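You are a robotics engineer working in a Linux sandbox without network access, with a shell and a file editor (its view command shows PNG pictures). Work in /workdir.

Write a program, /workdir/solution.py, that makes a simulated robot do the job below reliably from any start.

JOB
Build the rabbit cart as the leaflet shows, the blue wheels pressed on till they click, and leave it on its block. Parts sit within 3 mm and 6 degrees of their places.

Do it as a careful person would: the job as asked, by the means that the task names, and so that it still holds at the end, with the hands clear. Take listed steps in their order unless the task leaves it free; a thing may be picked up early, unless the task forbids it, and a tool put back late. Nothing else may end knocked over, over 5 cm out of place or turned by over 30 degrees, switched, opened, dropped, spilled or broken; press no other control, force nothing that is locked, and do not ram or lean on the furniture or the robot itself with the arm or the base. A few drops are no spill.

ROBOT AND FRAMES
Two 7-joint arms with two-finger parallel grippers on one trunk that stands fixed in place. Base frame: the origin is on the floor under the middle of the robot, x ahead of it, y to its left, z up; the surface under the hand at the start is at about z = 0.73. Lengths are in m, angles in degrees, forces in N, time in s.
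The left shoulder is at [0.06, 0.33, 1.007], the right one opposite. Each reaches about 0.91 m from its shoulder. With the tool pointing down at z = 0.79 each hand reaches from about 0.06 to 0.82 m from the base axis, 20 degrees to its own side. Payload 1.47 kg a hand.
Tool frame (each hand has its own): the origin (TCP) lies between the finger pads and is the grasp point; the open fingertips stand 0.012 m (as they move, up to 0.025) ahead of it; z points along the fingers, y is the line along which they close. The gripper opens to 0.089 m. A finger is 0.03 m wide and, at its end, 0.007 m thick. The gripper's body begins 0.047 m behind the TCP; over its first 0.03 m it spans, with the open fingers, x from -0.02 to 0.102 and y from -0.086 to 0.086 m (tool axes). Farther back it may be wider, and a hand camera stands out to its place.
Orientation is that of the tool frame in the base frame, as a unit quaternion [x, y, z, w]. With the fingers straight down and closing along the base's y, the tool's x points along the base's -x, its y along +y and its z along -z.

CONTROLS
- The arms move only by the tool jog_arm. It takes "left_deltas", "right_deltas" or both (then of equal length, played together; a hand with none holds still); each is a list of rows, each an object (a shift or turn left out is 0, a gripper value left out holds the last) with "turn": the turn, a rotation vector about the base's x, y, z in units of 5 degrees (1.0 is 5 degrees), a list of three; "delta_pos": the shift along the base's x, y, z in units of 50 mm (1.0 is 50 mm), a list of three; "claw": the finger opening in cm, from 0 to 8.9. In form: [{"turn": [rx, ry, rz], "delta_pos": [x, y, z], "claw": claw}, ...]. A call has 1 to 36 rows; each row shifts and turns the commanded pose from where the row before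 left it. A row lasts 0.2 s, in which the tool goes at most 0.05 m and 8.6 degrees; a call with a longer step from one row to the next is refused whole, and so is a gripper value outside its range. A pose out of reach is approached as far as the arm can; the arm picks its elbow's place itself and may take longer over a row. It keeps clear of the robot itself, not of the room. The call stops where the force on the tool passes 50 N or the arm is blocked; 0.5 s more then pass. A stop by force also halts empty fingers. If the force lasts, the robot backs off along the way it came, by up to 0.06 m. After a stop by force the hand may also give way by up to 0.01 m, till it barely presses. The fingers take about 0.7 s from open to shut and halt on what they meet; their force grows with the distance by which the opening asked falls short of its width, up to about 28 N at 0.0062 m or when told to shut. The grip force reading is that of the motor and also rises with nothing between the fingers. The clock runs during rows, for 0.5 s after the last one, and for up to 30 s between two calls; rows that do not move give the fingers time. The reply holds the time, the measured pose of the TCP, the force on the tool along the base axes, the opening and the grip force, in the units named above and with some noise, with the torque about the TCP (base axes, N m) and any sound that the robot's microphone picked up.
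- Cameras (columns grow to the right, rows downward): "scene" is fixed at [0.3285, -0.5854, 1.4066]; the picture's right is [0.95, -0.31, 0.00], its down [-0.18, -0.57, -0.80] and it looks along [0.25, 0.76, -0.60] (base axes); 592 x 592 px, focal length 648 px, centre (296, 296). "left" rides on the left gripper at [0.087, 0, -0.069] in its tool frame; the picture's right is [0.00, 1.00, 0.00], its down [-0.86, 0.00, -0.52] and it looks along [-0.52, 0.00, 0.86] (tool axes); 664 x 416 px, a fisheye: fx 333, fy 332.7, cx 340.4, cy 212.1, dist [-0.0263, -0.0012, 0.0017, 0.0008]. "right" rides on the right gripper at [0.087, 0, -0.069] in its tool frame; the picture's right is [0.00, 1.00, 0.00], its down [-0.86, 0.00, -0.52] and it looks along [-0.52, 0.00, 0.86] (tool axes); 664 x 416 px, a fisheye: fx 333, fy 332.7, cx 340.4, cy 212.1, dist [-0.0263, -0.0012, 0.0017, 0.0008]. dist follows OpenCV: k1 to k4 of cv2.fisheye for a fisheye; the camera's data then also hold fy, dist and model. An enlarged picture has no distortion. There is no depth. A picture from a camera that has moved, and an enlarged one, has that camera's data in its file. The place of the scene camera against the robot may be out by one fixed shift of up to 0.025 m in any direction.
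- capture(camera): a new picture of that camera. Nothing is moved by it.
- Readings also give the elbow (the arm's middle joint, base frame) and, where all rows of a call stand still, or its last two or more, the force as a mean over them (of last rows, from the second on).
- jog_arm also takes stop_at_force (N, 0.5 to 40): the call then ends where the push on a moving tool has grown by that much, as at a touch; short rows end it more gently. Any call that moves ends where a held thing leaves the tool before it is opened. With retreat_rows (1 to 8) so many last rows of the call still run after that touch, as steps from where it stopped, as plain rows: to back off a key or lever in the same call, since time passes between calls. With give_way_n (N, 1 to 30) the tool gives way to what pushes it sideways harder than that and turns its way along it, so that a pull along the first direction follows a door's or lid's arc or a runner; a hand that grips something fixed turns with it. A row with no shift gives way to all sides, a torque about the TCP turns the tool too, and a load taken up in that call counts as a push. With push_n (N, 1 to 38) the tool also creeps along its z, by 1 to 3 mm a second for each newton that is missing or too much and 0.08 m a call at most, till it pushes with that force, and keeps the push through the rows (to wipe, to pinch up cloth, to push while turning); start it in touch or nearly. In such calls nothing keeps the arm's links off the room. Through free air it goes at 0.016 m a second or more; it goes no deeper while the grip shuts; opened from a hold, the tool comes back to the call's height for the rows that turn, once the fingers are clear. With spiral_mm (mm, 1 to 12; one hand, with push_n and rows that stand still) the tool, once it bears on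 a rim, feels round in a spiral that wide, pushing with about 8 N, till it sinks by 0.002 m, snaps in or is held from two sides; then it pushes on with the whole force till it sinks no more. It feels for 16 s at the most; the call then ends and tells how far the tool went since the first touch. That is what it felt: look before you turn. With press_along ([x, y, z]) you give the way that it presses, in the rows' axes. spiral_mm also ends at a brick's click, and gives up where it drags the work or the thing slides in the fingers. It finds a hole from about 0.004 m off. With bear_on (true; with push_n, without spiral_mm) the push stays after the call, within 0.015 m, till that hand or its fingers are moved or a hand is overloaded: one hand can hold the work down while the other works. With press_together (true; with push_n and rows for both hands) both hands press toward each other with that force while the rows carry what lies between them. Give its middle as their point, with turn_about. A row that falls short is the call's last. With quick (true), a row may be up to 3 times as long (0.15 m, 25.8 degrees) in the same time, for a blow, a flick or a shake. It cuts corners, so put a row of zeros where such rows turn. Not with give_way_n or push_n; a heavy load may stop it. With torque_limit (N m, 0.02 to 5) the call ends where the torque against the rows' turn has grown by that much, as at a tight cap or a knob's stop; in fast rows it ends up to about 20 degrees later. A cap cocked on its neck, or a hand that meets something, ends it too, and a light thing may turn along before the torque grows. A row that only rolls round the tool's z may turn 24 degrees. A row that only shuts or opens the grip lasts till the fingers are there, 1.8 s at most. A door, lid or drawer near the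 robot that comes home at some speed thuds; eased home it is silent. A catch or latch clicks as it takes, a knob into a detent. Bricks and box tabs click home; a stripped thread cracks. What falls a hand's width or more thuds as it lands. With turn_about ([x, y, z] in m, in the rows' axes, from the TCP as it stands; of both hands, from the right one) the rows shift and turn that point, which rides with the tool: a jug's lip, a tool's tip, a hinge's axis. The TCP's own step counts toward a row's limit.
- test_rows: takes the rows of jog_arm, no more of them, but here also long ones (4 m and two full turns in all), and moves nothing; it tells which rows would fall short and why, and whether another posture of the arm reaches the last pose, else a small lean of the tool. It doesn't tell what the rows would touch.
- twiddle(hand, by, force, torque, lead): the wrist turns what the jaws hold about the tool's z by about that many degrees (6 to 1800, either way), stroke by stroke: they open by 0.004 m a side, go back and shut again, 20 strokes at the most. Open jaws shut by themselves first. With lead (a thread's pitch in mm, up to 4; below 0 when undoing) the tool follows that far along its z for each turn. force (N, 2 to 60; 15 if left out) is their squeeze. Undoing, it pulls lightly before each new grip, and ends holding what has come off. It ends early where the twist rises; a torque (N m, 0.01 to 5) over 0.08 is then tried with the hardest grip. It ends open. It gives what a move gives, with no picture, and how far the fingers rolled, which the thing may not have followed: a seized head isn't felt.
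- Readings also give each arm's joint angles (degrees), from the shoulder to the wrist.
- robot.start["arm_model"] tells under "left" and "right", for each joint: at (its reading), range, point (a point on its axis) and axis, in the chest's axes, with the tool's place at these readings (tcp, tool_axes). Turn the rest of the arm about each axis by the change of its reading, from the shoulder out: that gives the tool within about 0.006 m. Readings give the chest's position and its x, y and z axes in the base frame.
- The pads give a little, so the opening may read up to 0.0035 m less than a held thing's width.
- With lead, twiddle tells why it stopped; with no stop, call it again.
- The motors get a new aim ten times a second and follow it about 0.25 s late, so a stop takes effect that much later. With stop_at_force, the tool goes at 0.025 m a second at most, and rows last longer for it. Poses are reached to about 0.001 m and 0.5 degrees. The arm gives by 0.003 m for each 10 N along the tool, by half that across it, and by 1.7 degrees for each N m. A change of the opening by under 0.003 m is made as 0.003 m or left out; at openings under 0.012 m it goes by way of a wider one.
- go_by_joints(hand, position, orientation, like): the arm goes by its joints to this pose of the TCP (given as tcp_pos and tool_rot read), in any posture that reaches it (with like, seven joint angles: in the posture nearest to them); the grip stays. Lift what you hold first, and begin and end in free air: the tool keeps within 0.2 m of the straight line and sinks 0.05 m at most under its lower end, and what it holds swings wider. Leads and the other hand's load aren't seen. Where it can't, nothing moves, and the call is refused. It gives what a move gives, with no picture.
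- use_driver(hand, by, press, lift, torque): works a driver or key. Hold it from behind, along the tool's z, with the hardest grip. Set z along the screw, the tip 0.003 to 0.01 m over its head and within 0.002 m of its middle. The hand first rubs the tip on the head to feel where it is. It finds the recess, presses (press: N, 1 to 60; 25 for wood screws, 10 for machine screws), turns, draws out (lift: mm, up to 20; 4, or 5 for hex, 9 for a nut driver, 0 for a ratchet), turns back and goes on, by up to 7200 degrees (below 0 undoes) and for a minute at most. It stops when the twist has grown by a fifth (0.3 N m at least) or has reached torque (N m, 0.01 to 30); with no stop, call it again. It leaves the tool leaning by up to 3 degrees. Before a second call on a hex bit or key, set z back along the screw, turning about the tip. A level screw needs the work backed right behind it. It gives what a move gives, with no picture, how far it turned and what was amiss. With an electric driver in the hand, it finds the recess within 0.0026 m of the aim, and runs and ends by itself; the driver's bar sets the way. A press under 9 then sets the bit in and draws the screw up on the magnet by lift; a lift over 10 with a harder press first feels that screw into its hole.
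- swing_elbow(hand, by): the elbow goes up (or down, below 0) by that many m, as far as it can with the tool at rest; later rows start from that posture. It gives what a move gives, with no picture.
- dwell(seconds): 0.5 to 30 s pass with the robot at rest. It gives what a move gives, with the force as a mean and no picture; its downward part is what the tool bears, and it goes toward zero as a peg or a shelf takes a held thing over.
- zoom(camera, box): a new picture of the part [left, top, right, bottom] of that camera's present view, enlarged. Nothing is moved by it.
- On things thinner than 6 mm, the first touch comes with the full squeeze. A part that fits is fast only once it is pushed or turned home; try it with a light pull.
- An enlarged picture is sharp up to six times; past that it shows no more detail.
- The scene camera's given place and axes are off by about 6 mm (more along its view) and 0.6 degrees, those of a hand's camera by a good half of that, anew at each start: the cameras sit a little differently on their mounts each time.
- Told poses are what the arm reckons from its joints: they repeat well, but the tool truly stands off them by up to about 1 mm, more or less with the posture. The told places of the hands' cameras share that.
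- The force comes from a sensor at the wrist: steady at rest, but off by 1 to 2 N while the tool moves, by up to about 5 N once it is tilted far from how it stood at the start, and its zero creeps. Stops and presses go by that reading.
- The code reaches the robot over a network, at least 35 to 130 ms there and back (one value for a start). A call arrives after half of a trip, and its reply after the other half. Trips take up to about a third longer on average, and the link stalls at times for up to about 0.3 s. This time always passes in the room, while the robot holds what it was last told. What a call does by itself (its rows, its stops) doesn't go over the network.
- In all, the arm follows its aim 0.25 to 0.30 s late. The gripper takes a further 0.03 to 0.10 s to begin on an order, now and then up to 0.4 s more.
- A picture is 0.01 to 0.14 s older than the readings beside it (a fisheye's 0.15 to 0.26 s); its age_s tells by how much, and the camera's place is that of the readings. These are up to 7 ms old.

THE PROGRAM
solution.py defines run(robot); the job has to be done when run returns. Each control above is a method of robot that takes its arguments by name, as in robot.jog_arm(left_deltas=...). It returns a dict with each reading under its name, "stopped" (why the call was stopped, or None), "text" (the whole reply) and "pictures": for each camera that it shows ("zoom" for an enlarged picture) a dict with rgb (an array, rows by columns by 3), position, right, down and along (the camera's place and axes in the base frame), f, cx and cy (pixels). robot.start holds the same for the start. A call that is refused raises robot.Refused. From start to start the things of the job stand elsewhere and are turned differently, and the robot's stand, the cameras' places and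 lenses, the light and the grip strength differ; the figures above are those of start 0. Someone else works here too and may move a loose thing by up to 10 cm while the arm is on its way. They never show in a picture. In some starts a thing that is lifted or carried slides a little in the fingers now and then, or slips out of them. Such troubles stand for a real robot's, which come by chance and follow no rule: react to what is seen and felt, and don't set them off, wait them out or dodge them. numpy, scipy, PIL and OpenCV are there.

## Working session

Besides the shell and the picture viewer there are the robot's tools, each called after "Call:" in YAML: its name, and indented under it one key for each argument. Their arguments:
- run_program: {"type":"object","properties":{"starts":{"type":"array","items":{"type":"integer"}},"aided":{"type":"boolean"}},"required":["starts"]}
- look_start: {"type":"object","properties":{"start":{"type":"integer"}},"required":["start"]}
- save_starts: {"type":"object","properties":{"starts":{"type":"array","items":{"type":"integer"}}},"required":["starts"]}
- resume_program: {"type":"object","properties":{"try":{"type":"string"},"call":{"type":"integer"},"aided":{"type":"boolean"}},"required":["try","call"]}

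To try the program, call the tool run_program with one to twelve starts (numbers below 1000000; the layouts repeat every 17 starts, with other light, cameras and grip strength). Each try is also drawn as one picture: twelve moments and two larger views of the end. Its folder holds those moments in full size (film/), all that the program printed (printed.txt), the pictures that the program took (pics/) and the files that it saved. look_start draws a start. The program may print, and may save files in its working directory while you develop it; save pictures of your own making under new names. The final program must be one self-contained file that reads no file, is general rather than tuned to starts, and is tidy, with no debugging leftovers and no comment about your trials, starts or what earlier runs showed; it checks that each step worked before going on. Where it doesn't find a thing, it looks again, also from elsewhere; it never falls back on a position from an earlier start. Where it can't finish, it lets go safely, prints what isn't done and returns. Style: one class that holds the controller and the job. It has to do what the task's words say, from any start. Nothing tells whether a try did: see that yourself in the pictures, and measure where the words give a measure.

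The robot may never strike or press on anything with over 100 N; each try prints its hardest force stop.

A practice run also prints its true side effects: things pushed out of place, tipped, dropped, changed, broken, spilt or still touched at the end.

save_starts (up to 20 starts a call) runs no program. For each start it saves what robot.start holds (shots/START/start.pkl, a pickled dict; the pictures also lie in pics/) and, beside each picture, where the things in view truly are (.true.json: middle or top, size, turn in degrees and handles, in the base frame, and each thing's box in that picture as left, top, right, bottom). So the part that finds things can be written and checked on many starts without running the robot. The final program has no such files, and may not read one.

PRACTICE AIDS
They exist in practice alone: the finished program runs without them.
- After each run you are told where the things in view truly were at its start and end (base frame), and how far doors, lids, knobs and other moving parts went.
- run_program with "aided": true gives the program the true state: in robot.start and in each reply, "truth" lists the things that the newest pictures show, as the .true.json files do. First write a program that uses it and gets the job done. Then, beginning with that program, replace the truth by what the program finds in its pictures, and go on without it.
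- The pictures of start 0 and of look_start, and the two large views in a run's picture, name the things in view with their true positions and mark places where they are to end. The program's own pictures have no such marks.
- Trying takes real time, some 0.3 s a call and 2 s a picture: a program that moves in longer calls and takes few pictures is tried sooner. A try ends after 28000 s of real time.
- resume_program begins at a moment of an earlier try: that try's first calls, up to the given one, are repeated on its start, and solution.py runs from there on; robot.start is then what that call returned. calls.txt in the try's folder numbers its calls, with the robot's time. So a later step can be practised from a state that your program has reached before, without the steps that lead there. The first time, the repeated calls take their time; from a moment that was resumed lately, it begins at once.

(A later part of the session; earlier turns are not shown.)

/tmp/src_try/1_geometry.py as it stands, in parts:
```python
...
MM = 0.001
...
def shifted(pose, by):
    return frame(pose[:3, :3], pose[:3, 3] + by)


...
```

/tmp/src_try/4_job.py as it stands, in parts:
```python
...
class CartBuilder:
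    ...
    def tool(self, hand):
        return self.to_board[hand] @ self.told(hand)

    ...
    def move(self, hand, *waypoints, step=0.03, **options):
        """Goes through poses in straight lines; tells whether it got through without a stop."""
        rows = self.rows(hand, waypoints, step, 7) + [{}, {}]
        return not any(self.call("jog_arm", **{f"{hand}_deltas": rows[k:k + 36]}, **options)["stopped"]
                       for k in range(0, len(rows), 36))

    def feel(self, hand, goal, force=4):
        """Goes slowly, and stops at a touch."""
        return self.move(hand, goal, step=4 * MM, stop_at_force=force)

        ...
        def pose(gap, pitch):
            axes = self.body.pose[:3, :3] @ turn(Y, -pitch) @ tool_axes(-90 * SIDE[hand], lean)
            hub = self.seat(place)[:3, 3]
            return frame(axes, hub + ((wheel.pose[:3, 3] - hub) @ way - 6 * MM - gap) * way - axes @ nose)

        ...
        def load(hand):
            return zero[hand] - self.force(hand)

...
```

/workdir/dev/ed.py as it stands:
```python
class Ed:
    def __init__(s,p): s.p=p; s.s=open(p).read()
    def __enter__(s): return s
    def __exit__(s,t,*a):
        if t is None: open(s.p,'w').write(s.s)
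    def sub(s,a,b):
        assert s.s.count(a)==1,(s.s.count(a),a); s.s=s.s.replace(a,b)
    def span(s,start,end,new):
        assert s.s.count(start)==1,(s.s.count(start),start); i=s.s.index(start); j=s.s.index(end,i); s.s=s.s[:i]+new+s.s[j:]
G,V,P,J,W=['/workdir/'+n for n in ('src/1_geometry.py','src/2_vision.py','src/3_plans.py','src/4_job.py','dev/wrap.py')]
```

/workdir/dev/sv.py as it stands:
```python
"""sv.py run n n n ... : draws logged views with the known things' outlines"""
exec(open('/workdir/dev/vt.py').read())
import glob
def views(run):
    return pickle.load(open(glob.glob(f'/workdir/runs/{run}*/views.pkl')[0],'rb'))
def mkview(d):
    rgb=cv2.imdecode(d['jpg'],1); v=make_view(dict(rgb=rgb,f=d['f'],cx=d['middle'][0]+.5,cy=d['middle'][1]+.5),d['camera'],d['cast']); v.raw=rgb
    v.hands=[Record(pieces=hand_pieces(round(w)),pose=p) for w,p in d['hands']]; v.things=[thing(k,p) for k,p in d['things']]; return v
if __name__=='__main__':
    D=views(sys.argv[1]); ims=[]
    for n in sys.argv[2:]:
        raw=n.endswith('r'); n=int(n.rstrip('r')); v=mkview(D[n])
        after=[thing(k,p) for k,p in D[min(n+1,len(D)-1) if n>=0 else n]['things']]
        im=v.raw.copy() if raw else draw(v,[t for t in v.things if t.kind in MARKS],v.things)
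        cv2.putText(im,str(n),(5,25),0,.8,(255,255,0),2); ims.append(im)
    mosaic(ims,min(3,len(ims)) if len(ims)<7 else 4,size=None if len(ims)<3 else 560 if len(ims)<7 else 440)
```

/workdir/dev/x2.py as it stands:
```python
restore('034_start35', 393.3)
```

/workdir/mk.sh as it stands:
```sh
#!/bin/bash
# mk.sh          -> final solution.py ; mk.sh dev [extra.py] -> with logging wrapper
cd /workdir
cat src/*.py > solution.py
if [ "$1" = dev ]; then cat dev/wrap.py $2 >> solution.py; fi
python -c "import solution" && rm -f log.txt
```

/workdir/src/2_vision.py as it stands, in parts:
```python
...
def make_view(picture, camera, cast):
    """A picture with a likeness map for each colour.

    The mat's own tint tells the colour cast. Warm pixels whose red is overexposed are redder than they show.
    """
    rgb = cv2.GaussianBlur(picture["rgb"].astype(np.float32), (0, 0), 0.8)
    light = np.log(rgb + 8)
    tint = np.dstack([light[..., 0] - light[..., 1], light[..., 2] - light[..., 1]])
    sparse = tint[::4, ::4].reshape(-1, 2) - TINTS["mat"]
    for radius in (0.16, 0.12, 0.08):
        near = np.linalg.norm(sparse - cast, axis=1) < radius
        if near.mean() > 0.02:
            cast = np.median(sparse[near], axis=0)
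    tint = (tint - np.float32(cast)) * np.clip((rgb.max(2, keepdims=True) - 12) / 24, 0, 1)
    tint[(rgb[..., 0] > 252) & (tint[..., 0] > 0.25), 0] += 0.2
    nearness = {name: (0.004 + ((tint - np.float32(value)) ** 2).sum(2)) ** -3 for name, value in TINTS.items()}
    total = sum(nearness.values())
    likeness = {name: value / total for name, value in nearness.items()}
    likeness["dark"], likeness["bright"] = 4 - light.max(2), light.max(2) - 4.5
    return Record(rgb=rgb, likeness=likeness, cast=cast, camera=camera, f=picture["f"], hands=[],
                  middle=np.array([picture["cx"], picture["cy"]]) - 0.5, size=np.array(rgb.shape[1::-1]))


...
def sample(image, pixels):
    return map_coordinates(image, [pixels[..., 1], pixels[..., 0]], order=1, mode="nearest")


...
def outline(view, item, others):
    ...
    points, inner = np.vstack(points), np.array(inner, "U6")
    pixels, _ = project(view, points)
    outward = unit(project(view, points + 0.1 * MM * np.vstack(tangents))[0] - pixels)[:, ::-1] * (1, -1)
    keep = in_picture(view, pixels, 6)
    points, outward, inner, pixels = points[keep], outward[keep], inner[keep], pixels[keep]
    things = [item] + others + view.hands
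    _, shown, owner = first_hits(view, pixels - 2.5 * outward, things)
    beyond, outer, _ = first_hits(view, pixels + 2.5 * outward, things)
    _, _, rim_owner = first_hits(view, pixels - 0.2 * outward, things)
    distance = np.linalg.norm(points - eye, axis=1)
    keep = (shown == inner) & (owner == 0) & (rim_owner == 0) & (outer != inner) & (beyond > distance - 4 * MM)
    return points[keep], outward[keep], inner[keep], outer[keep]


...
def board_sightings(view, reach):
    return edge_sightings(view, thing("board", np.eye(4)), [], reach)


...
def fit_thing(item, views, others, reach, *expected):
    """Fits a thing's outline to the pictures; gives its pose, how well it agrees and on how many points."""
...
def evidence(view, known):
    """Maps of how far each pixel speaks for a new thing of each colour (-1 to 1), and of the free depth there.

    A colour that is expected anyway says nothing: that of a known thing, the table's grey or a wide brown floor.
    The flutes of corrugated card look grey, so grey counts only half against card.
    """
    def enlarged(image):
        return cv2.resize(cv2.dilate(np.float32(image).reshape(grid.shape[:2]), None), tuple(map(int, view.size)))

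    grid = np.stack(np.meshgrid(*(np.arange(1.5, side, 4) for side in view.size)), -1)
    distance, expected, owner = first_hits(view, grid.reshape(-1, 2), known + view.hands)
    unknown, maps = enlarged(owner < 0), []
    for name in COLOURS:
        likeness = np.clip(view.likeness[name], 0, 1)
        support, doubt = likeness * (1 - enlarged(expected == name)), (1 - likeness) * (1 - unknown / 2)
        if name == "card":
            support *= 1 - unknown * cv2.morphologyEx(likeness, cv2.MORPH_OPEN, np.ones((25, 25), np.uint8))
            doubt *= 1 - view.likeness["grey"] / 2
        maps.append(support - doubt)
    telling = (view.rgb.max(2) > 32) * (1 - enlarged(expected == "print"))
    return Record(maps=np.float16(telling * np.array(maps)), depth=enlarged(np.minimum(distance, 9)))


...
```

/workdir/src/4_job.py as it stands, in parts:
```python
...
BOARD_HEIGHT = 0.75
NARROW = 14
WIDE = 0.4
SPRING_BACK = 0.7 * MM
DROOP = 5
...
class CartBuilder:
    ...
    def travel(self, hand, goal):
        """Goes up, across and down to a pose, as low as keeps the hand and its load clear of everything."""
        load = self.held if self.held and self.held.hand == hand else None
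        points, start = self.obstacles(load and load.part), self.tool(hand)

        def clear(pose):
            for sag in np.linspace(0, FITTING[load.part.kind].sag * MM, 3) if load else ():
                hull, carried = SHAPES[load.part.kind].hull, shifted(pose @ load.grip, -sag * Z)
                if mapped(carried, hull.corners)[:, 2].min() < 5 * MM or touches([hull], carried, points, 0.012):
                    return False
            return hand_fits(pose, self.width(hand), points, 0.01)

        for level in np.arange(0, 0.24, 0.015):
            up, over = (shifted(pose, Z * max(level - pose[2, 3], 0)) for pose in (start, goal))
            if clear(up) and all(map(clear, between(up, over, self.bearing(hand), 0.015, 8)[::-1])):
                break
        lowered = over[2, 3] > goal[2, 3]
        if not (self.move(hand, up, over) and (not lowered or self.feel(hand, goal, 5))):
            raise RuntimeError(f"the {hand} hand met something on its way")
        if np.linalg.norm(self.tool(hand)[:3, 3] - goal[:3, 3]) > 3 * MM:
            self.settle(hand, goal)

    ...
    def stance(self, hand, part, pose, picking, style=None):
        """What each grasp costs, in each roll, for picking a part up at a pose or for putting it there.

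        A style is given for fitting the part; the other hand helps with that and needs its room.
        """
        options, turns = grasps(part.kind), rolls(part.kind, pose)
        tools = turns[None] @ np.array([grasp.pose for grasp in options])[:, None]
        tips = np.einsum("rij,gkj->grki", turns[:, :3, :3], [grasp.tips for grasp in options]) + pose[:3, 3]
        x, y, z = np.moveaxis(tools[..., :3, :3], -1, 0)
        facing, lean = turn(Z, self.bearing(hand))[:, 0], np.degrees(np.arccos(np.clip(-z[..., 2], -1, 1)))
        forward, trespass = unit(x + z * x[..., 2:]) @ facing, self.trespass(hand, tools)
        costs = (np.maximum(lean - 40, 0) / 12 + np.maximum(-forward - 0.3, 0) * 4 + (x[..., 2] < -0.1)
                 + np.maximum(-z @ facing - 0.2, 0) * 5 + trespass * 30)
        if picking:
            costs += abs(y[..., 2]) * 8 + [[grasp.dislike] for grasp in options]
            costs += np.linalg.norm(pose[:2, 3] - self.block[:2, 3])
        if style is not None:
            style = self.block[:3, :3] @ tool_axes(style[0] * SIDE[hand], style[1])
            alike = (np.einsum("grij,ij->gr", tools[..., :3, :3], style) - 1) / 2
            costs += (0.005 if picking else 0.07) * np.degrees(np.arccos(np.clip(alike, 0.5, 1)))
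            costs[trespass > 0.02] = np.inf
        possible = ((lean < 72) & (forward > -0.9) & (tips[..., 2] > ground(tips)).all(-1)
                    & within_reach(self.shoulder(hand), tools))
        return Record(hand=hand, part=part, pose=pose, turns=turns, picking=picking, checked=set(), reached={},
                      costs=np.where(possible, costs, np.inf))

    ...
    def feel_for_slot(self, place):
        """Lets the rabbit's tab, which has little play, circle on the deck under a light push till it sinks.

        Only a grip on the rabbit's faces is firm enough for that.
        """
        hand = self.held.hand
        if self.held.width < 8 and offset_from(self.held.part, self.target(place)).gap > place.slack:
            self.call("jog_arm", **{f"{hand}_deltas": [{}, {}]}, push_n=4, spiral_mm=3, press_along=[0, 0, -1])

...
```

```bash
cd /workdir; cat > /tmp/e1.py <<'EOF'
exec(open('/workdir/dev/ed.py').read())
with Ed(P) as e:
    e.sub("sag=38","sag=50")
with Ed(J) as e:
    e.sub('''        """Goes up, across and down to a pose, as low as keeps the hand and its load clear of everything."""
''','''        """Goes up, across and down to a pose, as low as keeps the hand and its load clear of everything.

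        A load that has slid in the fingers may touch down early; the hand then ends a little above that.
        """
''')
    e.sub('''        lowered = over[2, 3] > goal[2, 3]
        if not (self.move(hand, up, over) and (not lowered or self.feel(hand, goal, 5))):
            raise RuntimeError(f"the {hand} hand met something on its way")
        if np.linalg.norm(self.tool(hand)[:3, 3] - goal[:3, 3]) > 3 * MM:
''','''        if not self.move(hand, up, over):
            raise RuntimeError(f"the {hand} hand met something on its way")
        if over[2, 3] > goal[2, 3] and not self.feel(hand, goal, 5):
            self.move(hand, shifted(self.tool(hand), 0.03 * Z), step=0.01)
            if not load:
                raise RuntimeError(f"the {hand} hand met something on its way down")
        elif np.linalg.norm(self.tool(hand)[:3, 3] - goal[:3, 3]) > 3 * MM:
''')
EOF
python /tmp/e1.py; echo "restore('043_start131', 320.8)" > dev/x2.py; ./mk.sh dev dev/x2.py; awk '$2>305 && $2<325' runs/043_start131/calls.txt; awk '$2>395 && $2<400' runs/043_start130/calls.txt;  awk '$2>368 && $2<380' runs/043_start130/calls.txt; python -c "
import pickle
for r in ('043_start131','043_start130'): print([(s[0],s[1]) for s in pickle.load(open('runs/%s/states.pkl'%r,'rb'))])"
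```

```text
203 305.7 s jog_arm
204 306.9 s jog_arm
205 308.2 s jog_arm
206 309.4 s jog_arm
207 310.7 s jog_arm
208 311.9 s jog_arm
209 313.2 s jog_arm
210 314.4 s jog_arm
211 315.7 s jog_arm
212 317.3 s jog_arm
213 317.4 s zoom
214 318.0 s zoom
215 320.8 s jog_arm
216 322.1 s test_rows
217 322.2 s test_rows
218 323.7 s jog_arm
266 397.5 s jog_arm
267 398.4 s go_by_joints
248 368.5 s jog_arm
249 370.1 s jog_arm
250 372.8 s jog_arm
251 373.8 s go_by_joints
252 375.0 s jog_arm
[('survey', 32.4), ('fit_part', 47.4), ('fit_part', 117.7), ('mount_wheel', 157.0), ('mount_wheel', 239.9), ('fit_part', 320.8), ('survey', 380.4), ('fit_part', 395.4), ('survey', 592.4), ('fit_part', 607.4), ('survey', 655.3), ('fit_part', 670.5), ('fit_part', 809.5), ('fit_part', 850.9), ('survey', 897.9)]
[('survey', 34.1), ('fit_part', 49.0), ('fit_part', 122.8), ('mount_wheel', 165.9), ('mount_wheel', 249.7), ('fit_part', 348.6), ('survey', 383.2), ('fit_part', 444.8), ('survey', 444.8), ('fit_part', 526.0), ('survey', 526.0), ('fit_part', 606.4), ('survey', 606.4), ('fit_part', 678.1)]
```

Call:
resume_program:
  try: "043_start131"
  call: 215

```text
start 131: the program ran to its end; ended at 505 s after 119 calls; force stops 0; side effects: none; picture: runs/044_start131/film.png
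truly, at the start (base frame, m): red wheel axle middle [0.51, 0.255, 0.775], turned 90.0 degrees; wooden carrot middle [0.6, -0.19, 0.787], turned -90.0 degrees; red wheel axle middle [0.51, 0.11, 0.775], turned 90.0 degrees; wooden carrot middle [0.675, -0.19, 0.787], turned -90.0 degrees; rabbit driver middle [0.511, -0.145, 0.796], turned -90.0 degrees; blue wheel middle [0.51, -0.011, 0.775], turned -64.0 degrees; blue wheel middle [0.51, -0.076, 0.775], turned -64.0 degrees; cart body middle [0.66, 0.05, 0.798], turned -90.0 degrees; cart board middle [0.615, 0.05, 0.757], turned -90.0 degrees
truly, at the end (base frame, m): red wheel axle middle [0.615, 0.052, 0.78], turned -172.0 degrees; wooden carrot middle [0.697, 0.035, 0.833], turned -91.0 degrees; red wheel axle middle [0.704, 0.051, 0.78], turned -173.0 degrees; wooden carrot middle [0.697, 0.064, 0.833], turned -90.0 degrees; rabbit driver middle [0.63, 0.05, 0.846], turned -90.0 degrees; blue wheel middle [0.704, 0.005, 0.78], turned 0.0 degrees; blue wheel middle [0.615, 0.006, 0.78], turned 2.0 degrees; cart body middle [0.66, 0.05, 0.798], turned -90.0 degrees; cart board middle [0.615, 0.05, 0.757], turned -90.0 degrees; cart leaflet middle [0.926, 0.132, 0.863], turned -97.0 degrees
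The rabbit cart is built.
clock 504.7 cpu 37 wall 742 looks 35 MB 253
```

```bash
cd /workdir; awk '$1>360 && $1<425' runs/044_start131/log.txt | grep -vE "look#|=claw" | cut -c1-210 | head -50; echo "restore('043_start130', 383.2)" > dev/x2.py; ./mk.sh dev dev/x2.py
```

```text
 366.2    =feel True e [ 0.1 -0.4  1. ] [-0.   0.1  0. ] F [-0.2 -0.1  0.3]  0.0s
 366.2   =travel right [-108.  -194.8  104.8](h-0 l0,-20) e [ 0.1 -0.4  1. ] [-0.   0.1  0. ] F [-0.2 -0.1  0.3]  0.1s
 366.2   fit rabbit agree 0.74/256 d [ 0.  -0.5  0.2] [-0.4  0.2  0.5]
 371.1   =feel True e [ 1.  -0.7 -0.8] [-0.1 -0.1 -0.1] F [-0.1 -0.3  0.1]  0.0s
 372.4   =settle e [-0.4 -0.1  0.3] [-0.1 -0.1 -0.1] F [-0.  -0.1  0. ]  0.0s
 374.2  insert the rabbit ('left', 'right')
 374.2   lift
 382.7    =feel True e [ 0.6  0.6 -0.3] [ 0.3  0.1 -0.4] F [-0.  -0.1  0.1]  0.0s
 382.7   =travel right [ 11.8  -0.2 176.2](h-1 l0,-20) e [ 0.6  0.6 -0.3] [ 0.3  0.1 -0.4] F [-0.  -0.1  0.1]  0.2s
 382.7    fit body agree 0.74/1053 d [-0.3 -0.1  0.1] [-0.1  0.1 -0. ]
 382.7    fit body agree 0.74/1053 d [-0.3 -0.1  0.1] [-0.1  0.1 -0. ]
 382.7    fit rabbit agree 0.26/225 d [-0.5  0.1 -0.1] [ 0.2  0.4 -0.1]
 382.7    fit rabbit agree 0.23/280 d [-2.6 -1.2  3.7] [-2.9  4.9 -1.3]
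 382.7    search rabbit near rabbit [ 3.5  1.7 79.3] z[ 9.5 -0.6 56.5] x[56.5 -0.4 -9.5] 4.0s
 382.7   =watch_entry {'gap': 29.42, 'miss': 11.83, 'angle': 9.47} grip [-41.8  -0.4  87.3] [ 28.5  -0.2 -49.7] body [45.2 -0.  -0.1] z[ 0.1  0.  57.3] x[57.3 -0.  -0.1] 6.4s
 390.8    =feel True e [0.  0.3 0.2] [-0.3  0.2  0.1] F [-0.4 -0.2 -0.1]  0.0s
 390.8    =settle e [0.  0.3 0.2] [-0.3  0.2  0.1] F [-0.4 -0.2 -0.1]  0.0s
 390.8     fit body agree 0.79/1105 d [0.  0.1 0. ] [ 0. -0. -0.]
 390.8     fit rabbit agree 0.76/451 d [-0.3 -0.2  0.2] [-0.1  0.3 -0.2]
 390.8    =watch_entry {'gap': 24.32, 'miss': 0.58, 'angle': 0.61} grip [-42.   -0.2  87. ] [ 28.7  -0.3 -49.6] body [45.2  0.1 -0.1] z[ 0.1  0.  57.3] x[57.3 -0.  -0.1] 1.5s
 390.8   =line_up 24 {'gap': 24.32, 'miss': 0.58, 'angle': 0.61} 1.5s
 394.9   =feel True e [-0.4  0.1  0. ] [ 0.1 -0.   0. ] F [-0.1  0.   0.2]  0.0s
 394.9    fit body agree 0.77/1146 d [-0.4  0.   0. ] [-0.1 -0.  -0.3]
 394.9    fit rabbit agree 0.73/381 d [ 0.3  0.1 -0.4] [ 0.  -0.1  0.1]
 394.9   =watch_entry {'gap': -0.21, 'miss': 0.4, 'angle': 0.51} grip [-41.8  -0.3  87.5] [ 28.6  -0.3 -49.6] body [44.8  0.1 -0.1] z[ 0.1  0.1 57.3] x[57.3 -0.3 -0.1] 1.6s
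 394.9   let_go
 400.2  fit body agree 0.80/1174 d [ 0.1 -0.  -0. ] [ 0. -0.  0.]
 400.2  fit rabbit agree 0.79/634 d [0.  0.2 0.2] [ 0.1 -0.2 -0.2]
 400.2 fit_part the first carrot
 400.2  choose the first carrot
 400.2   =direct_plan right plan carrot (0, 1, 200) cost 1.0 pad [-17.   0.  56.] tool [  58.6 -242.4   58.1] (h60 l17,-10) -> (h60 l17,-10) goal carrot [82.9 15.  47.8] z[ 0.   0.1 57.3] x 0.8s
 405.1  =travel left [ 15.4 160.1 110. ](h-90 l-60,-0) e [ 0.4  0.2 -0. ] [-0.   0.1 -0.1] F [-1.1 -0.7 -0.3]  0.0s
 405.1  pick plan carrot (0, 1, 200) cost 1.0 pad [-17.   0.  56.] tool [  58.6 -242.4   58.1] (h60 l17,-10) -> (h60 l17,-10)
 412.3    =feel True e [0.3 0.8 0.1] [-0.2  0.2  0. ] F [-0.2  0.  -0.1]  0.0s
 412.3   =travel right [  58.6 -242.4  103.1](h60 l17,-10) e [0.3 0.8 0.1] [-0.2  0.2  0. ] F [-0.2  0.  -0.1]  0.1s
 412.3   fit carrot agree 0.99/79 d [0.  0.1 0.5] [ 0.1  0.1 -0.1]
 417.2   =feel True e [-0.5 -0.2 -0.1] [-0.2  0.2  0. ] F [-0.2 -0.1  0. ]  0.0s
 417.2   =settle e [-0.5 -0.2 -0.1] [-0.2  0.2  0. ] F [-0.2 -0.1  0. ]  0.0s
 419.0  insert the first carrot ('left', 'right')
 419.0   lift
```

Call:
resume_program:
  try: "043_start130"
  call: 249

```text
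start 130: the program ran to its end; ended at 818 s after 282 calls; force stops 0; side effects: cart rabbit on the floor; picture: runs/045_start130/film.png
truly, at the start (base frame, m): red wheel axle middle [0.41, 0.155, 0.775], turned 90.0 degrees; wooden carrot middle [0.5, -0.29, 0.787], turned -90.0 degrees; red wheel axle middle [0.41, 0.01, 0.775], turned 90.0 degrees; wooden carrot middle [0.575, -0.29, 0.787], turned -90.0 degrees; rabbit driver middle [0.411, -0.245, 0.796], turned -90.0 degrees; blue wheel middle [0.41, -0.111, 0.775], turned -64.0 degrees; blue wheel middle [0.41, -0.176, 0.775], turned -64.0 degrees; cart body middle [0.56, -0.05, 0.798], turned -90.0 degrees; cart board middle [0.515, -0.05, 0.757], turned -90.0 degrees
truly, at the end (base frame, m): red wheel axle middle [0.515, -0.049, 0.78], turned 9.0 degrees; wooden carrot middle [0.5, -0.29, 0.787], turned -90.0 degrees; red wheel axle middle [0.605, -0.05, 0.78], turned 20.0 degrees; wooden carrot middle [0.575, -0.29, 0.787], turned -90.0 degrees; rabbit driver middle [0.445, -0.218, 0.002], turned -35.0 degrees; blue wheel middle [0.605, -0.096, 0.78], turned -1.0 degrees; blue wheel middle [0.515, -0.095, 0.78], turned 0.0 degrees; cart body middle [0.56, -0.05, 0.798], turned -91.0 degrees; cart board middle [0.515, -0.05, 0.757], turned -90.0 degrees
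Mishap: the fingers did not close on the rabbit as planned.
Mishap: no rabbit is in sight.
Mishap: no rabbit is in sight.
Mishap: no rabbit is in sight.
Mishap: no rabbit is in sight.
Not done: the rabbit, the first carrot, the second carrot.
clock 818.3 cpu 199 wall 1257 looks 61 MB 609
```

```bash
cd /workdir; awk '$1<520' runs/045_start130/log.txt | grep -vE "look#" | cut -c1-230 | tail -45; grep -n "look#" runs/045_start130/log.txt | sed -n 12,15p
```

```text
 398.7  fit rabbit agree 0.04/267 d [ 0.5 -0.6  0.2] [ 0.2 -0.3 -1.1]
 398.7  fit rabbit agree 0.05/265 d [ 0.4 -4.7  2.7] [-4.5 -4.  -2.3]
 398.7  fit rabbit agree 0.04/267 d [ 0.5 -0.6  0.2] [ 0.2 -0.3 -1.1]
 398.7  fit rabbit agree 0.05/265 d [ 0.4 -4.7  2.7] [-4.5 -4.  -2.3]
 398.7  search rabbit  None 7.4s
 424.3  park left
 427.6   =travel left [-50. 330. 180.](h-90 l-50,-0) e [-0.1 -0.4  0.5] [ 0.1  0.1 -0.1] F [-0.8  0.3  1.1]  0.0s
 443.1  park right
 446.4   =travel right [ -50. -330.  180.](h90 l50,-0) e [-0.2  0.3 -0.2] [ 0.1  0.1 -0.1] F [-0.3 -0.4 -0.4]  0.0s
 447.5  search rabbit  rabbit [-145.1 -195.1   36.8] z[-51.   -2.3 -26.1] x[-26.2   5.4  50.7] 23.0s
 447.5 =survey 
 447.5 fit_part the rabbit
 447.5  choose the rabbit
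 447.5   =direct_plan None None goal None 1.0s
 447.5   park left
 447.5   park right
 447.5    unreachable [-198.4 -196.1   23.2](h3 l-3,-67)
 447.5    unreachable [-199.1 -196.2   21.9](h3 l-4,-57)
 447.5    unreachable [-197.8 -196.    24.1](h2 l-5,-47)
 447.5    unreachable [-197.8 -196.    24.1](h-178 l-5,-47)
 447.5    unreachable [-197.4 -194.6   37.4](h-177 l-4,-57)
 447.5    unreachable [-198.4 -196.1   23.2](h3 l-3,-67)
 447.5    unreachable [-199.1 -196.2   21.9](h3 l-4,-57)
 447.5    unreachable [-197.4 -194.6   37.4](h-177 l-4,-57)
 447.5    unreachable [-197.8 -196.    24.1](h2 l-5,-47)
 447.5    unreachable [-197.8 -196.    24.1](h-178 l-5,-47)
 447.5   =detour_plan right plan rabbit (5, -1, 60) cost 13.3 pad [21.3 27.2 15.6] tool [-171.  -220.4   25.7] (h94 l54,-4) -> (h-111 l28,-11) goal rabbit [ -56.4 -149.1    2.6] z[57.3 -0.   0. ] x[ -0.  -57.3   0. ] 33.5s
 447.5   pick plan rabbit (5, -1, 60) cost 13.3 pad [21.3 27.2 15.6] tool [-171.  -220.4   25.7] (h94 l54,-4) -> (h-111 l28,-11)
 502.9    =claw right 69.25280076477773 68.7 0.0s
 505.6    =travel right [-171.  -220.4   70.7](h94 l54,-4) e [-0.  -0.4  0.2] [-0.5 -0.  -0. ] F [-0.3 -0.4 -1. ]  0.0s
 505.6    fit rabbit agree 0.64/208 d [-0.8  0.5  1.6] [ 5.3 -1.6  0.9]
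 505.6    fit rabbit agree 0.80/207 d [-0.5  0.6  0.6] [ 5.8 -5.3 -0.1]
 510.8    =feel True e [-0.1  0.1 -0.4] [ 0.2 -0.1 -0. ] F [-0.3 -0.7 -0.8]  0.0s
 510.8    =settle e [-0.1  0.1 -0.4] [ 0.2 -0.1 -0. ] F [-0.3 -0.7 -0.8]  0.0s
 513.3    =claw right 0 0.0 0.0s
 515.4     HEARD thud
 515.4    =claw right 69.25280076477773 68.7 0.0s
 515.4    !! pick the fingers did not close on the rabbit as planned
 515.4   !! choose the fingers did not close on the rabbit as planned
 515.4  !! fit_part the fingers did not close on the rabbit as planned
 515.4 make_safe
 515.4  park left
 515.4  park right
 519.5    =settle e [-0.6  0.3 -0.1] [-0.   0.7  0.2] F [-0.5 -0.6 -0.6]  0.0s
 519.5   =travel right [ -50. -330.  180.](h90 l50,-0) e [-0.6  0.3 -0.1] [-0.   0.7  0.2] F [-0.5 -0.6 -0.6]  0.1s
38: 443.1  look#11 right f385 located [-0.   0.6 -0.1]
70: 505.6    look#12 right f526 located [-0.1 -0.1  0.3]
87: 523.2  look#13 left f315 located [0.  0.  0.3]
88: 525.9  look#14 left f315 located [ 0.1 -0.3  0.4]
```

```bash
cd /workdir; cat > /tmp/e1.py <<'EOF'
exec(open('/workdir/dev/ed.py').read())
with Ed(J) as e:
    e.sub('''        A style is given for fitting the part; the other hand helps with that and needs its room.
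''','''        A style is given for fitting the part; the other hand helps with that and needs its room.
        A rabbit that stands on its edge is taken only by its faces, as any other grip would topple it.
''')
    e.sub('''            costs += np.linalg.norm(pose[:2, 3] - self.block[:2, 3])
''','''            costs += np.linalg.norm(pose[:2, 3] - self.block[:2, 3])
            if part.kind == "rabbit" and abs(pose[2, 1]) < 0.2:
                costs[[grasp.width > THIN for grasp in options]] = np.inf
''')
    e.sub("self.held.width < 8 and","self.held.width < THIN and")
    e.sub("NARROW = 14\n","NARROW = 14\nTHIN = 8\n")
EOF
python /tmp/e1.py; ./mk.sh dev dev/x2.py; cat dev/x2.py; grep -E "_plan" runs/039_start5/log.txt | tail -8 | cut -c1-150
```

```text
restore('043_start130', 383.2)
1072.3   =direct_plan left plan rabbit (1, 1, 130) cost 15.5 pad [47.7 21.5 76. ] tool [ -3.2 176.3  30.4] (h-78 l-39,-9) -> (h94 l-50,7) goal rabbit 
1162.7   =direct_plan None None goal None 0.2s
1162.7   =detour_plan left plan rabbit (4, -1, 270) cost 10.9 pad [-39.   14.4  20.3] tool [  15.2 -101.7   31.3] (h52 l3,-15) -> (h65 l0,0) goal rabb
1237.2   =direct_plan None None goal None 0.1s
1237.2   =detour_plan left plan rabbit (8, -1, 100) cost 11.1 pad [25.3 18.9 24.4] tool [  6.2 -95.3  29.9] (h-75 l-18,-15) -> (h27 l5,-9) goal rabbit
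1303.3   =direct_plan right plan carrot (0, 1, 210) cost 0.3 pad [-24.    0.   52.8] tool [  57.3 -244.6   57.6] (h60 l26,-15) -> (h60 l26,-15) goal c
1396.8   =direct_plan right plan carrot (0, 1, 210) cost 0.3 pad [-24.    0.   52.8] tool [ -17.7 -244.7   57.2] (h60 l27,-15) -> (h60 l26,-15) goal c
1517.2   =direct_plan right plan carrot (0, 1, 210) cost 1.6 pad [-23.    0.   58.8] tool [ -58.2 -322.2   42. ] (h60 l26,-15) -> (h60 l26,-15) goal c
```

Call:
resume_program:
  try: "043_start130"
  call: 249

```text
start 130: the program ran to its end; ended at 682 s after 134 calls; force stops 0; side effects: none; picture: runs/046_start130/film.png
truly, at the start (base frame, m): red wheel axle middle [0.41, 0.155, 0.775], turned 90.0 degrees; wooden carrot middle [0.5, -0.29, 0.787], turned -90.0 degrees; red wheel axle middle [0.41, 0.01, 0.775], turned 90.0 degrees; wooden carrot middle [0.575, -0.29, 0.787], turned -90.0 degrees; rabbit driver middle [0.411, -0.245, 0.796], turned -90.0 degrees; blue wheel middle [0.41, -0.111, 0.775], turned -64.0 degrees; blue wheel middle [0.41, -0.176, 0.775], turned -64.0 degrees; cart body middle [0.56, -0.05, 0.798], turned -90.0 degrees; cart board middle [0.515, -0.05, 0.757], turned -90.0 degrees
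truly, at the end (base frame, m): red wheel axle middle [0.515, -0.049, 0.78], turned 10.0 degrees; wooden carrot middle [0.5, -0.29, 0.787], turned -90.0 degrees; red wheel axle middle [0.605, -0.05, 0.78], turned 21.0 degrees; wooden carrot middle [0.575, -0.29, 0.787], turned -90.0 degrees; rabbit driver middle [0.33, -0.244, 0.763], turned -91.0 degrees; blue wheel middle [0.605, -0.096, 0.78], turned -1.0 degrees; blue wheel middle [0.515, -0.095, 0.78], turned 0.0 degrees; cart body middle [0.56, -0.05, 0.798], turned -91.0 degrees; cart board middle [0.515, -0.05, 0.757], turned -90.0 degrees
Mishap: the rabbit is not where it was expected.
Mishap: the rabbit is not where it was expected.
Mishap: the rabbit is not where it was expected.
Mishap: the rabbit is not where it was expected.
Not done: the rabbit, the first carrot, the second carrot.
clock 682.0 cpu 158 wall 535 looks 28 MB 559
```

```bash
cd /workdir; awk '$1>440 && $1<560' runs/046_start130/log.txt | grep -vE "unreach|park|=travel left" | cut -c1-230 | head -40; python dev/sv.py 046_start130 12 12r
```

```text
 440.1  look#10 right f343 located [-0.4 -0.1  0.1]
 443.4  look#11 right f385 located [-0.2  0.2 -0.4]
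 446.7   =travel right [ -50. -330.  180.](h90 l50,-0) e [-0.4  0.5 -0. ] [0.1 0.4 0.1] F [-0.4 -0.5 -0.5]  0.0s
 447.8  search rabbit  rabbit [-145.7 -194.7   37.5] z[-48.3   0.9 -30.8] x[-30.8   0.4  48.3] 22.5s
 447.8 =survey 
 447.8 fit_part the rabbit
 447.8  choose the rabbit
 447.8   =direct_plan None None goal None 1.1s
 447.8   =detour_plan right plan rabbit (0, -1, 60) cost 0.3 pad [37.8  0.  -8.7] tool [-183.1 -194.    27.2] (h-1 l0,-3) -> (h-1 l0,-3) goal rabbit [  29.6 -150.8   63.4] z[-48.3   0.9 -30.8] x[-30.8   0.4  48.3] 22.1s
 447.8   pick plan rabbit (0, -1, 60) cost 0.3 pad [37.8  0.  -8.7] tool [-183.1 -194.    27.2] (h-1 l0,-3) -> (h-1 l0,-3)
 481.8    =claw right 24.0 24.0 0.0s
 489.4     =feel True e [-0.5  0.1 -0.1] [ 0.1 -0.2  0. ] F [-0.3  0.5  0.2]  0.0s
 489.4    =travel right [-183.1 -194.    72.2](h-1 l0,-3) e [-0.5  0.1 -0.1] [ 0.1 -0.2  0. ] F [-0.3  0.5  0.2]  0.1s
 489.4    look#12 right f524 located [ 0.5 -0.1  0.1]
 489.4    fit rabbit agree 0.39/287 d [ 0.2 -0.1  0.1] [ 0.6  0.1 -0.2]
 489.4    fit rabbit agree 0.41/287 d [ 0.6 -0.   1.9] [ 0.5 -1.4 -0.3]
 489.4    search rabbit near None 2.1s
 489.4    !! pick the rabbit is not where it was expected
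 489.4   !! choose the rabbit is not where it was expected
 489.4  !! fit_part the rabbit is not where it was expected
 489.4 make_safe
 498.0   =travel right [ -50. -330.  180.](h90 l50,-0) e [-1.4 -0.9  0.4] [ 0.1 -0.2 -0.2] F [-0.2 -0.3 -0.7]  0.1s
 500.1   =claw right 14 14.1 0.0s
 501.4  look#13 left f315 located [ 0.   0.5 -0.1]
 504.0  look#14 left f313 located [ 0.2 -0.6  0.3]
 509.0  look#15 right f313 located [-0.2  0.   0.5]
 511.7  look#16 right f314 located [ 0.2  0.  -0.4]
 514.5   =travel right [ -50. -330.  180.](h90 l50,-0) e [ 0.6 -0.6 -0.3] [ 0.   0.  -0.1] F [-0.4 -0.2 -0.6]  0.0s
 515.4  fit body agree 0.83/921 d [ 0.1  0.1 -0. ] [ 0.1 -0.  -0. ]
 515.4  fit axle agree 0.95/100 d [-0.1  0.   0. ] [-0.   0.1 -0.1]
 515.4  fit axle agree 1.00/110 d [-0. -0.  0.] [-0.1  0.  -0.1]
 515.4  fit wheel agree 0.99/101 d [-0.1 -0.   0.1] [-0. -0.  0.]
 515.4  fit wheel agree 0.99/111 d [-0.  -0.1  0.1] [ 0.  -0.1  0.1]
 515.4  fit carrot agree 0.88/69 d [0.1 0.2 0.1] [ 0.2 -0.   0. ]
 515.4  fit carrot agree 0.72/65 d [-0.2  0.2 -0.1] [ 0.1  0.3 -0. ]
 515.4  fit carrot agree 0.74/65 d [-0.3  0.3 -0.2] [ 0.3  0.4 -0.2]
 515.4  fit rabbit agree 0.50/192 d [ 0.1 -0.1  0. ] [ 0.  -0.1 -0.2]
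 515.4  fit rabbit agree 0.50/191 d [ 0.  -0.1  0. ] [ 0.  -0.2 -0.2]
 515.4 =survey 
 515.4 fit_part the rabbit
```

View /workdir/pics/m1.png

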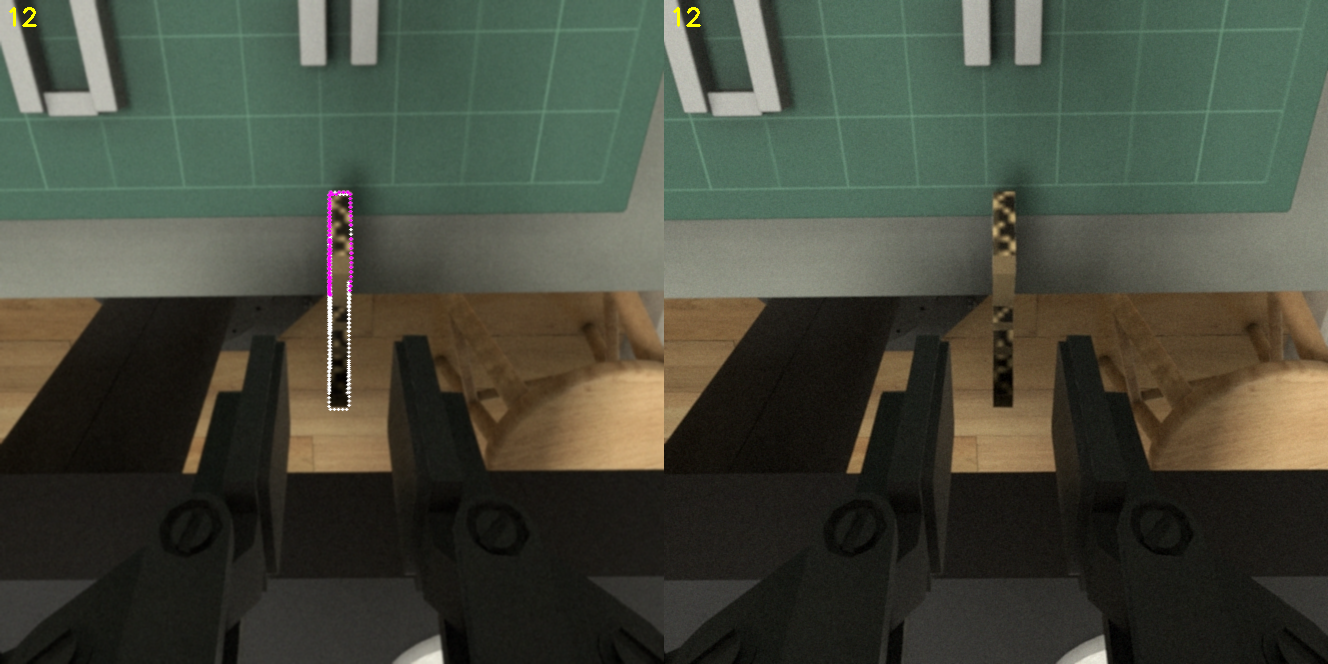

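```bash
cd /workdir; cat > /tmp/e1.py <<'EOF'
exec(open('/workdir/dev/ed.py').read())
with Ed(V) as e:
    e.sub('''    return Record(rgb=rgb, likeness=likeness, cast=cast, camera=camera, f=picture["f"], hands=[],
''','''    floor = cv2.morphologyEx(likeness["card"], cv2.MORPH_OPEN, np.ones((25, 25), np.uint8))
    return Record(rgb=rgb, likeness=likeness, floor=floor, cast=cast, camera=camera, f=picture["f"], hands=[],
''')
    e.sub('''    """A picture with a likeness map for each colour.
''','''    """A picture with a likeness map for each colour, and one of wide brown areas such as the floor.
''')
    e.sub('''    _, _, rim_owner =''','''    outer[np.isinf(beyond) & (sample(view.floor, pixels + 4 * outward) > 0.5)] = "card"
    _, _, rim_owner =''')
    e.sub("support *= 1 - unknown * cv2.morphologyEx(likeness, cv2.MORPH_OPEN, np.ones((25, 25), np.uint8))","support *= 1 - unknown * view.floor")
    e.sub("the table's grey or a wide brown floor.","the table's grey or the floor's brown.")
EOF
python /tmp/e1.py; cat > /tmp/t7.py <<'EOF'
__name__='x'
exec(open('/workdir/dev/sv.py').read())
D=views('046_start130')
for ns in ([12],[13,14,15,16]):
    V=[mkview(D[n]) for n in ns]; T=V[0].things; it=[t for t in T if t.kind=='rabbit'][0]
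    r=fit_thing(it,V,[t for t in T if t is not it],.002,.001,2); print(r[1:],(r[0]-it.pose)[:3,3]*1000)
# board fits, old against new
import glob
for run in ('043_start122','043_start125','043_start128','040_start109','040_start116'):
    D=views(run); out=[]
    for n in [i for i,d in enumerate(D) if d['f']<330][:5]:
        v=mkview(D[n]); res=[]
        for fl in (v.floor,0*v.floor):
            v.floor=fl; s,t=board_sightings(v,.002); e=abs((s[:,:3]*s[:,3:6]).sum(1)-s[:,6])<2*s[:,7]+.00015; res.append('%.2f/%d'%(e.sum()/max(t,1),t))
        out.append(' vs '.join(res))
    print(run,out)
EOF
python /tmp/t7.py; ./mk.sh dev dev/x2.py
```

```text
(np.float64(0.8029197080291971), 137) [ 0.2  -0.07  0.1 ]
(np.float64(0.5549132947976878), 173) [ 0.1  -0.08  0.03]
043_start122 ['0.84/410 vs 0.84/410', '0.90/408 vs 0.90/408', '0.86/394 vs 0.86/394', '0.97/255 vs 0.97/255', '0.75/390 vs 0.75/390']
043_start125 ['0.83/405 vs 0.83/405', '0.89/409 vs 0.89/409', '0.83/391 vs 0.83/391', '0.96/253 vs 0.96/253', '0.70/391 vs 0.70/391']
043_start128 ['0.83/410 vs 0.83/410', '0.89/410 vs 0.89/410', '0.72/393 vs 0.72/393', '0.96/250 vs 0.96/250', '0.67/397 vs 0.67/397']
040_start109 ['0.85/411 vs 0.85/411', '0.90/410 vs 0.90/410', '0.73/396 vs 0.73/396', '0.96/257 vs 0.96/257', '0.73/397 vs 0.73/397']
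040_start116 ['0.83/410 vs 0.83/410', '0.90/412 vs 0.90/412', '0.70/398 vs 0.70/398', '0.97/258 vs 0.97/258', '0.72/400 vs 0.72/400']
```

Call:
resume_program:
  try: "043_start130"
  call: 249

```text
start 130: the program ran to its end; ended at 770 s after 221 calls; force stops 0; side effects: none; picture: runs/047_start130/film.png
truly, at the start (base frame, m): red wheel axle middle [0.41, 0.155, 0.775], turned 90.0 degrees; wooden carrot middle [0.5, -0.29, 0.787], turned -90.0 degrees; red wheel axle middle [0.41, 0.01, 0.775], turned 90.0 degrees; wooden carrot middle [0.575, -0.29, 0.787], turned -90.0 degrees; rabbit driver middle [0.411, -0.245, 0.796], turned -90.0 degrees; blue wheel middle [0.41, -0.111, 0.775], turned -64.0 degrees; blue wheel middle [0.41, -0.176, 0.775], turned -64.0 degrees; cart body middle [0.56, -0.05, 0.798], turned -90.0 degrees; cart board middle [0.515, -0.05, 0.757], turned -90.0 degrees
truly, at the end (base frame, m): red wheel axle middle [0.515, -0.049, 0.78], turned 179.0 degrees; wooden carrot middle [0.598, -0.066, 0.833], turned -80.0 degrees; red wheel axle middle [0.605, -0.05, 0.78], turned 178.0 degrees; wooden carrot middle [0.598, -0.036, 0.833], turned -90.0 degrees; rabbit driver middle [0.531, -0.05, 0.846], turned -91.0 degrees; blue wheel middle [0.604, -0.096, 0.78], turned -1.0 degrees; blue wheel middle [0.514, -0.095, 0.78], turned 0.0 degrees; cart body middle [0.56, -0.05, 0.798], turned -91.0 degrees; cart board middle [0.515, -0.05, 0.757], turned -90.0 degrees
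Mishap: the right hand did not get where it was sent.
The rabbit cart is built.
clock 770.3 cpu 138 wall 749 looks 51 MB 579
```

```bash
cd /workdir; cp -r src /tmp/src_047; awk '$1>447 && $1<690' runs/047_start130/log.txt | grep -vE "look#|fit (body|axle|wheel|carrot)|=claw| park|make_safe" | cut -c1-220 | head -70
```

```text
 493.7     =feel True e [-0.2  0.1 -0.1] [ 0.1 -0.1 -0. ] F [-0.7  0.2  0.3]  0.0s
 493.7    =travel right [-176.9 -194.8   83. ](h0 l-6,-8) e [-0.2  0.1 -0.1] [ 0.1 -0.1 -0. ] F [-0.7  0.2  0.3]  0.1s
 493.7    fit rabbit agree 0.49/178 d [0.1 0.4 0.1] [0.3 0.  0.6]
 493.7    fit rabbit agree 0.53/178 d [0.4 0.6 1.5] [ 0.3 -0.9  0.8]
 499.0    =feel True e [-0.2  0.8 -0.5] [ 0.2 -0.   0.1] F [-0.6  0.3  0.4]  0.0s
 500.3    =settle e [ 0.3 -0.3 -0.2] [ 0.2 -0.  -0. ] F [-0.6  0.2  0.3]  0.0s
 502.2   lift
 504.1   set_down [  31.3 -147.9   58.1](h176 l-3,62)
 511.5     =feel True e [ 0.  -0.4  0.4] [-0.2 -0.1 -0.2] F [-0.5  0.3  0.2]  0.0s
 511.5    =travel right [  -0.1 -148.    73.9](h-1 l-6,-7) e [ 0.  -0.4  0.4] [-0.2 -0.1 -0.2] F [-0.5  0.3  0.2]  0.1s
 511.5    fit rabbit agree 0.87/83 d [ 0.9 -0.3  0.1] [ 0.3 -0.2 -0.2]
 514.8     stopped: stopped in row 3 (right hand): the force on the tool changed by as much as was asked; the 
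 514.8    =feel False e [ 0.8 -0.4  6.1] [0.1 0.1 0. ] F [-0.6  0.4  0.4] STOP 0.0s
 514.8    let_go
 518.1   fit rabbit agree 0.63/266 d [ 0.3 -0.2 -0.2] [1.9 0.8 5. ]
 518.1   fit rabbit agree 0.44/277 d [-4.7 -1.6  6.5] [-0.7 -5.8  1.8]
 524.7    =travel right [ -50. -330.  180.](h90 l50,-0) e [ 0.7 -0.  -0.7] [ 0.2 -0.1 -0.1] F [-0.1 -0.4 -0.5]  0.1s
 528.1   =direct_plan None None goal None 0.2s
 528.1   =detour_plan right plan rabbit (0, -1, 130) cost 5.7 pad [33.2  0.  43.9] tool [ -20.5 -154.1   50.2] (h8 l4,-67) -> (h-90 l50,-0) goal rabbit [  20.  -119.1   -0. ] z[ 0.   0.  57.3] x[ -0.  -57.3   0. ] 22.7s
 528.1   pick plan rabbit (0, -1, 130) cost 5.7 pad [33.2  0.  43.9] tool [ -20.5 -154.1   50.2] (h8 l4,-67) -> (h-90 l50,-0)
 561.2     =feel True e [ 0.1 -0.3 21.2] [-0.1  0.  -0.4] F [-1.5 -1.3 -1.3]  0.0s
 568.1     =settle e [ 0.  -0.2 19.9] [-0.1  0.  -0.3] F [-1.4 -1.6 -1.2]  0.0s
 568.1    =travel right [ -20.5 -154.1   95.2](h8 l4,-67) e [ 0.  -0.2 19.9] [-0.1  0.  -0.3] F [-1.4 -1.6 -1.2]  0.1s
 568.1    fit rabbit agree 0.49/319 d [ 0.2 -1.1  0.4] [ 0.9  0.  -1.6]
 568.1    fit rabbit agree 0.58/329 d [ 4.5 -0.7  3. ] [ 1.2  3.9 -1.8]
 570.8    =feel True e [-3.5 -0.9 58.5] [-0.1  0.  -0.3] F [-1.5 -1.6 -1.2]  0.0s
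 570.8     !! settle the right hand did not get where it was sent
 570.8    !! pick the right hand did not get where it was sent
 570.8   !! choose the right hand did not get where it was sent
 570.8  !! fit_part the right hand did not get where it was sent
 576.9   =travel right [ -50. -330.  180.](h90 l50,-0) e [ 0.5  0.2 -0.1] [ 0.1  0.1 -0.1] F [-0.  -0.2 -0.6]  0.1s
 588.1   =travel left [-50. 330. 180.](h-90 l-50,-0) e [-0.1 -0.3 -0.1] [-0.3  0.  -0.2] F [-1.   0.1  1.3]  0.0s
 595.8   =travel right [ -50. -330.  180.](h90 l50,-0) e [-0.4 -0.4 -0.5] [ 0. -0. -0.] F [-0.2 -0.1 -0.7]  0.0s
 596.6  fit rabbit agree 0.26/381 d [ 0.1 -3.3 -0.6] [ 2.9  0.5 -0.5]
 596.6  fit rabbit agree 0.28/368 d [-2.3 -3.9 -1.9] [ 4.2 -0.  -0.2]
 596.6  fit rabbit agree 0.26/381 d [ 0.1 -3.3 -0.6] [ 2.9  0.5 -0.5]
 596.6  fit rabbit agree 0.28/368 d [-2.3 -3.9 -1.9] [ 4.2 -0.  -0.2]
 596.6  search rabbit  rabbit [  59.  -149.7   19.9] z[-56.   -3.4  11.6] x[11.5  1.  56.1] 8.0s
 596.6 =survey 
 596.6 fit_part the rabbit
 596.6  choose the rabbit
 596.6   =direct_plan right plan rabbit (0, -1, 160) cost 6.1 pad [13.7  0.  57.5] tool [   2.9 -153.1   38.4] (h4 l3,-58) -> (h-1 l0,20) goal rabbit [15.6  0.4 49.7] z[-0.1  0.  57.3] x[57.3 -0.6  0.1] 0.2s
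 611.3  =travel left [ 15.4 160.2 110. ](h-90 l-60,-0) e [ 0.4 -0.8  0.2] [ 0.2 -0.2  0.1] F [-1.5  0.6  1.2]  0.0s
 611.3  pick plan rabbit (0, -1, 160) cost 6.1 pad [13.7  0.  57.5] tool [   2.9 -153.1   38.4] (h4 l3,-58) -> (h-1 l0,20)
 621.8    =feel True e [ 0.   0.1 -0.6] [ 0.  -0.1  0.1] F [-1.2 -1.  -1.1]  0.0s
 621.8   =travel right [   2.9 -153.1   83.4](h4 l3,-58) e [ 0.   0.1 -0.6] [ 0.  -0.1  0.1] F [-1.2 -1.  -1.1]  0.1s
 621.8   fit rabbit agree 0.89/330 d [ 0.1  0.3 -0.6] [0.6 1.4 0.1]
 627.0   =feel True e [-0.1 -0.1 -0.4] [-0.  -0.1 -0.3] F [-1.1 -0.9 -1. ]  0.0s
 627.0   =settle e [-0.1 -0.1 -0.4] [-0.  -0.1 -0.3] F [-1.1 -0.9 -1. ]  0.0s
 628.8  insert the rabbit ('left', 'right')
 628.8   lift
 638.6    =feel True e [-0.3  0.7 -0.4] [-0.1 -0.1 -0. ] F [-0.3  0.7  1.1]  0.0s
 638.6   =travel right [ 21.8   0.4 174.6](h-0 l-1,19) e [-0.3  0.7 -0.4] [-0.1 -0.1 -0. ] F [-0.3  0.7  1.1]  0.2s
 638.6    fit rabbit agree 0.30/210 d [-0.3 -0.4  0. ] [-0.3  0.3  0. ]
 638.6    fit rabbit agree 0.39/232 d [ 0.8 -0.6 -2.6] [-0.6 -9.7  0.6]
 638.6    search rabbit near rabbit [  5.4  -0.7 110.5] z[-9.7  0.8 56.5] x[56.5  0.7  9.7] 3.7s
 638.6   =watch_entry {'gap': 60.62, 'miss': 10.04, 'angle': 9.93} grip [ 5.2  0.1 65.1] [-27.1  -0.1 -50.5] body [45.3  0.2 -0.1] z[ 0.   0.  57.3] x[57.3 -0.7 -0. ] 5.5s
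 647.8    =feel True e [-0.4  0.1 -0.2] [0.4 0.  0.5] F [-0.3  0.6  1.5]  0.0s
 649.0    =settle e [-0.4  0.1 -0.2] [ 0.1 -0.1  0.3] F [-0.3  0.5  1.4]  0.0s
 649.0     fit rabbit agree 0.77/334 d [-0.4 -0.2 -0. ] [-0.1 -0.  -0.3]
 649.0    =watch_entry {'gap': 23.59, 'miss': 0.34, 'angle': 0.16} grip [ 4.9  0.3 65.3] [-27.1  -0.1 -50.5] body [45.3 -0.1 -0.1] z[ 0.   0.1 57.3] x[57.3 -0.7 -0. ] 1.5s
 649.0   =line_up 24 {'gap': 23.59, 'miss': 0.34, 'angle': 0.16} 1.6s
 653.0   =feel True e [ 0.4  0.  -0. ] [0.  0.1 0. ] F [-0.3  0.4  1.5]  0.0s
 653.0    fit rabbit agree 0.74/365 d [-0.2  0.1 -0.2] [ 0.1  0.  -0.1]
 653.0   =watch_entry {'gap': -0.14, 'miss': 0.17, 'angle': 0.23} grip [ 4.8  0.2 65.6] [-27.   -0.  -50.5] body [45.1 -0.  -0.1] z[ 0.   0.1 57.3] x[57.3 -0.8 -0. ] 1.6s
 653.0   let_go
 658.4  fit rabbit agree 0.79/616 d [0.1 0.2 0. ] [ 0.2 -0.  -0.4]
 658.4 fit_part the first carrot
 658.4  choose the first carrot
 658.4   =direct_plan right plan carrot (0, 1, 200) cost 1.0 pad [-17.   0.  56.] tool [  58.6 -242.3   58.4] (h60 l17,-10) -> (h60 l17,-10) goal carrot [83.3 14.6 47.8] z[ 0.1  0.1 57.3] x 0.9s
```

```bash
cd /workdir; awk '$2>374 && $2<383' runs/043_start131/calls.txt; echo "restore('043_start131', 380.4)" > dev/x2.py; ./mk.sh dev dev/x2.py
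```

```text
239 379.4 s jog_arm
240 380.4 s go_by_joints
241 381.6 s jog_arm
242 381.7 s zoom
```

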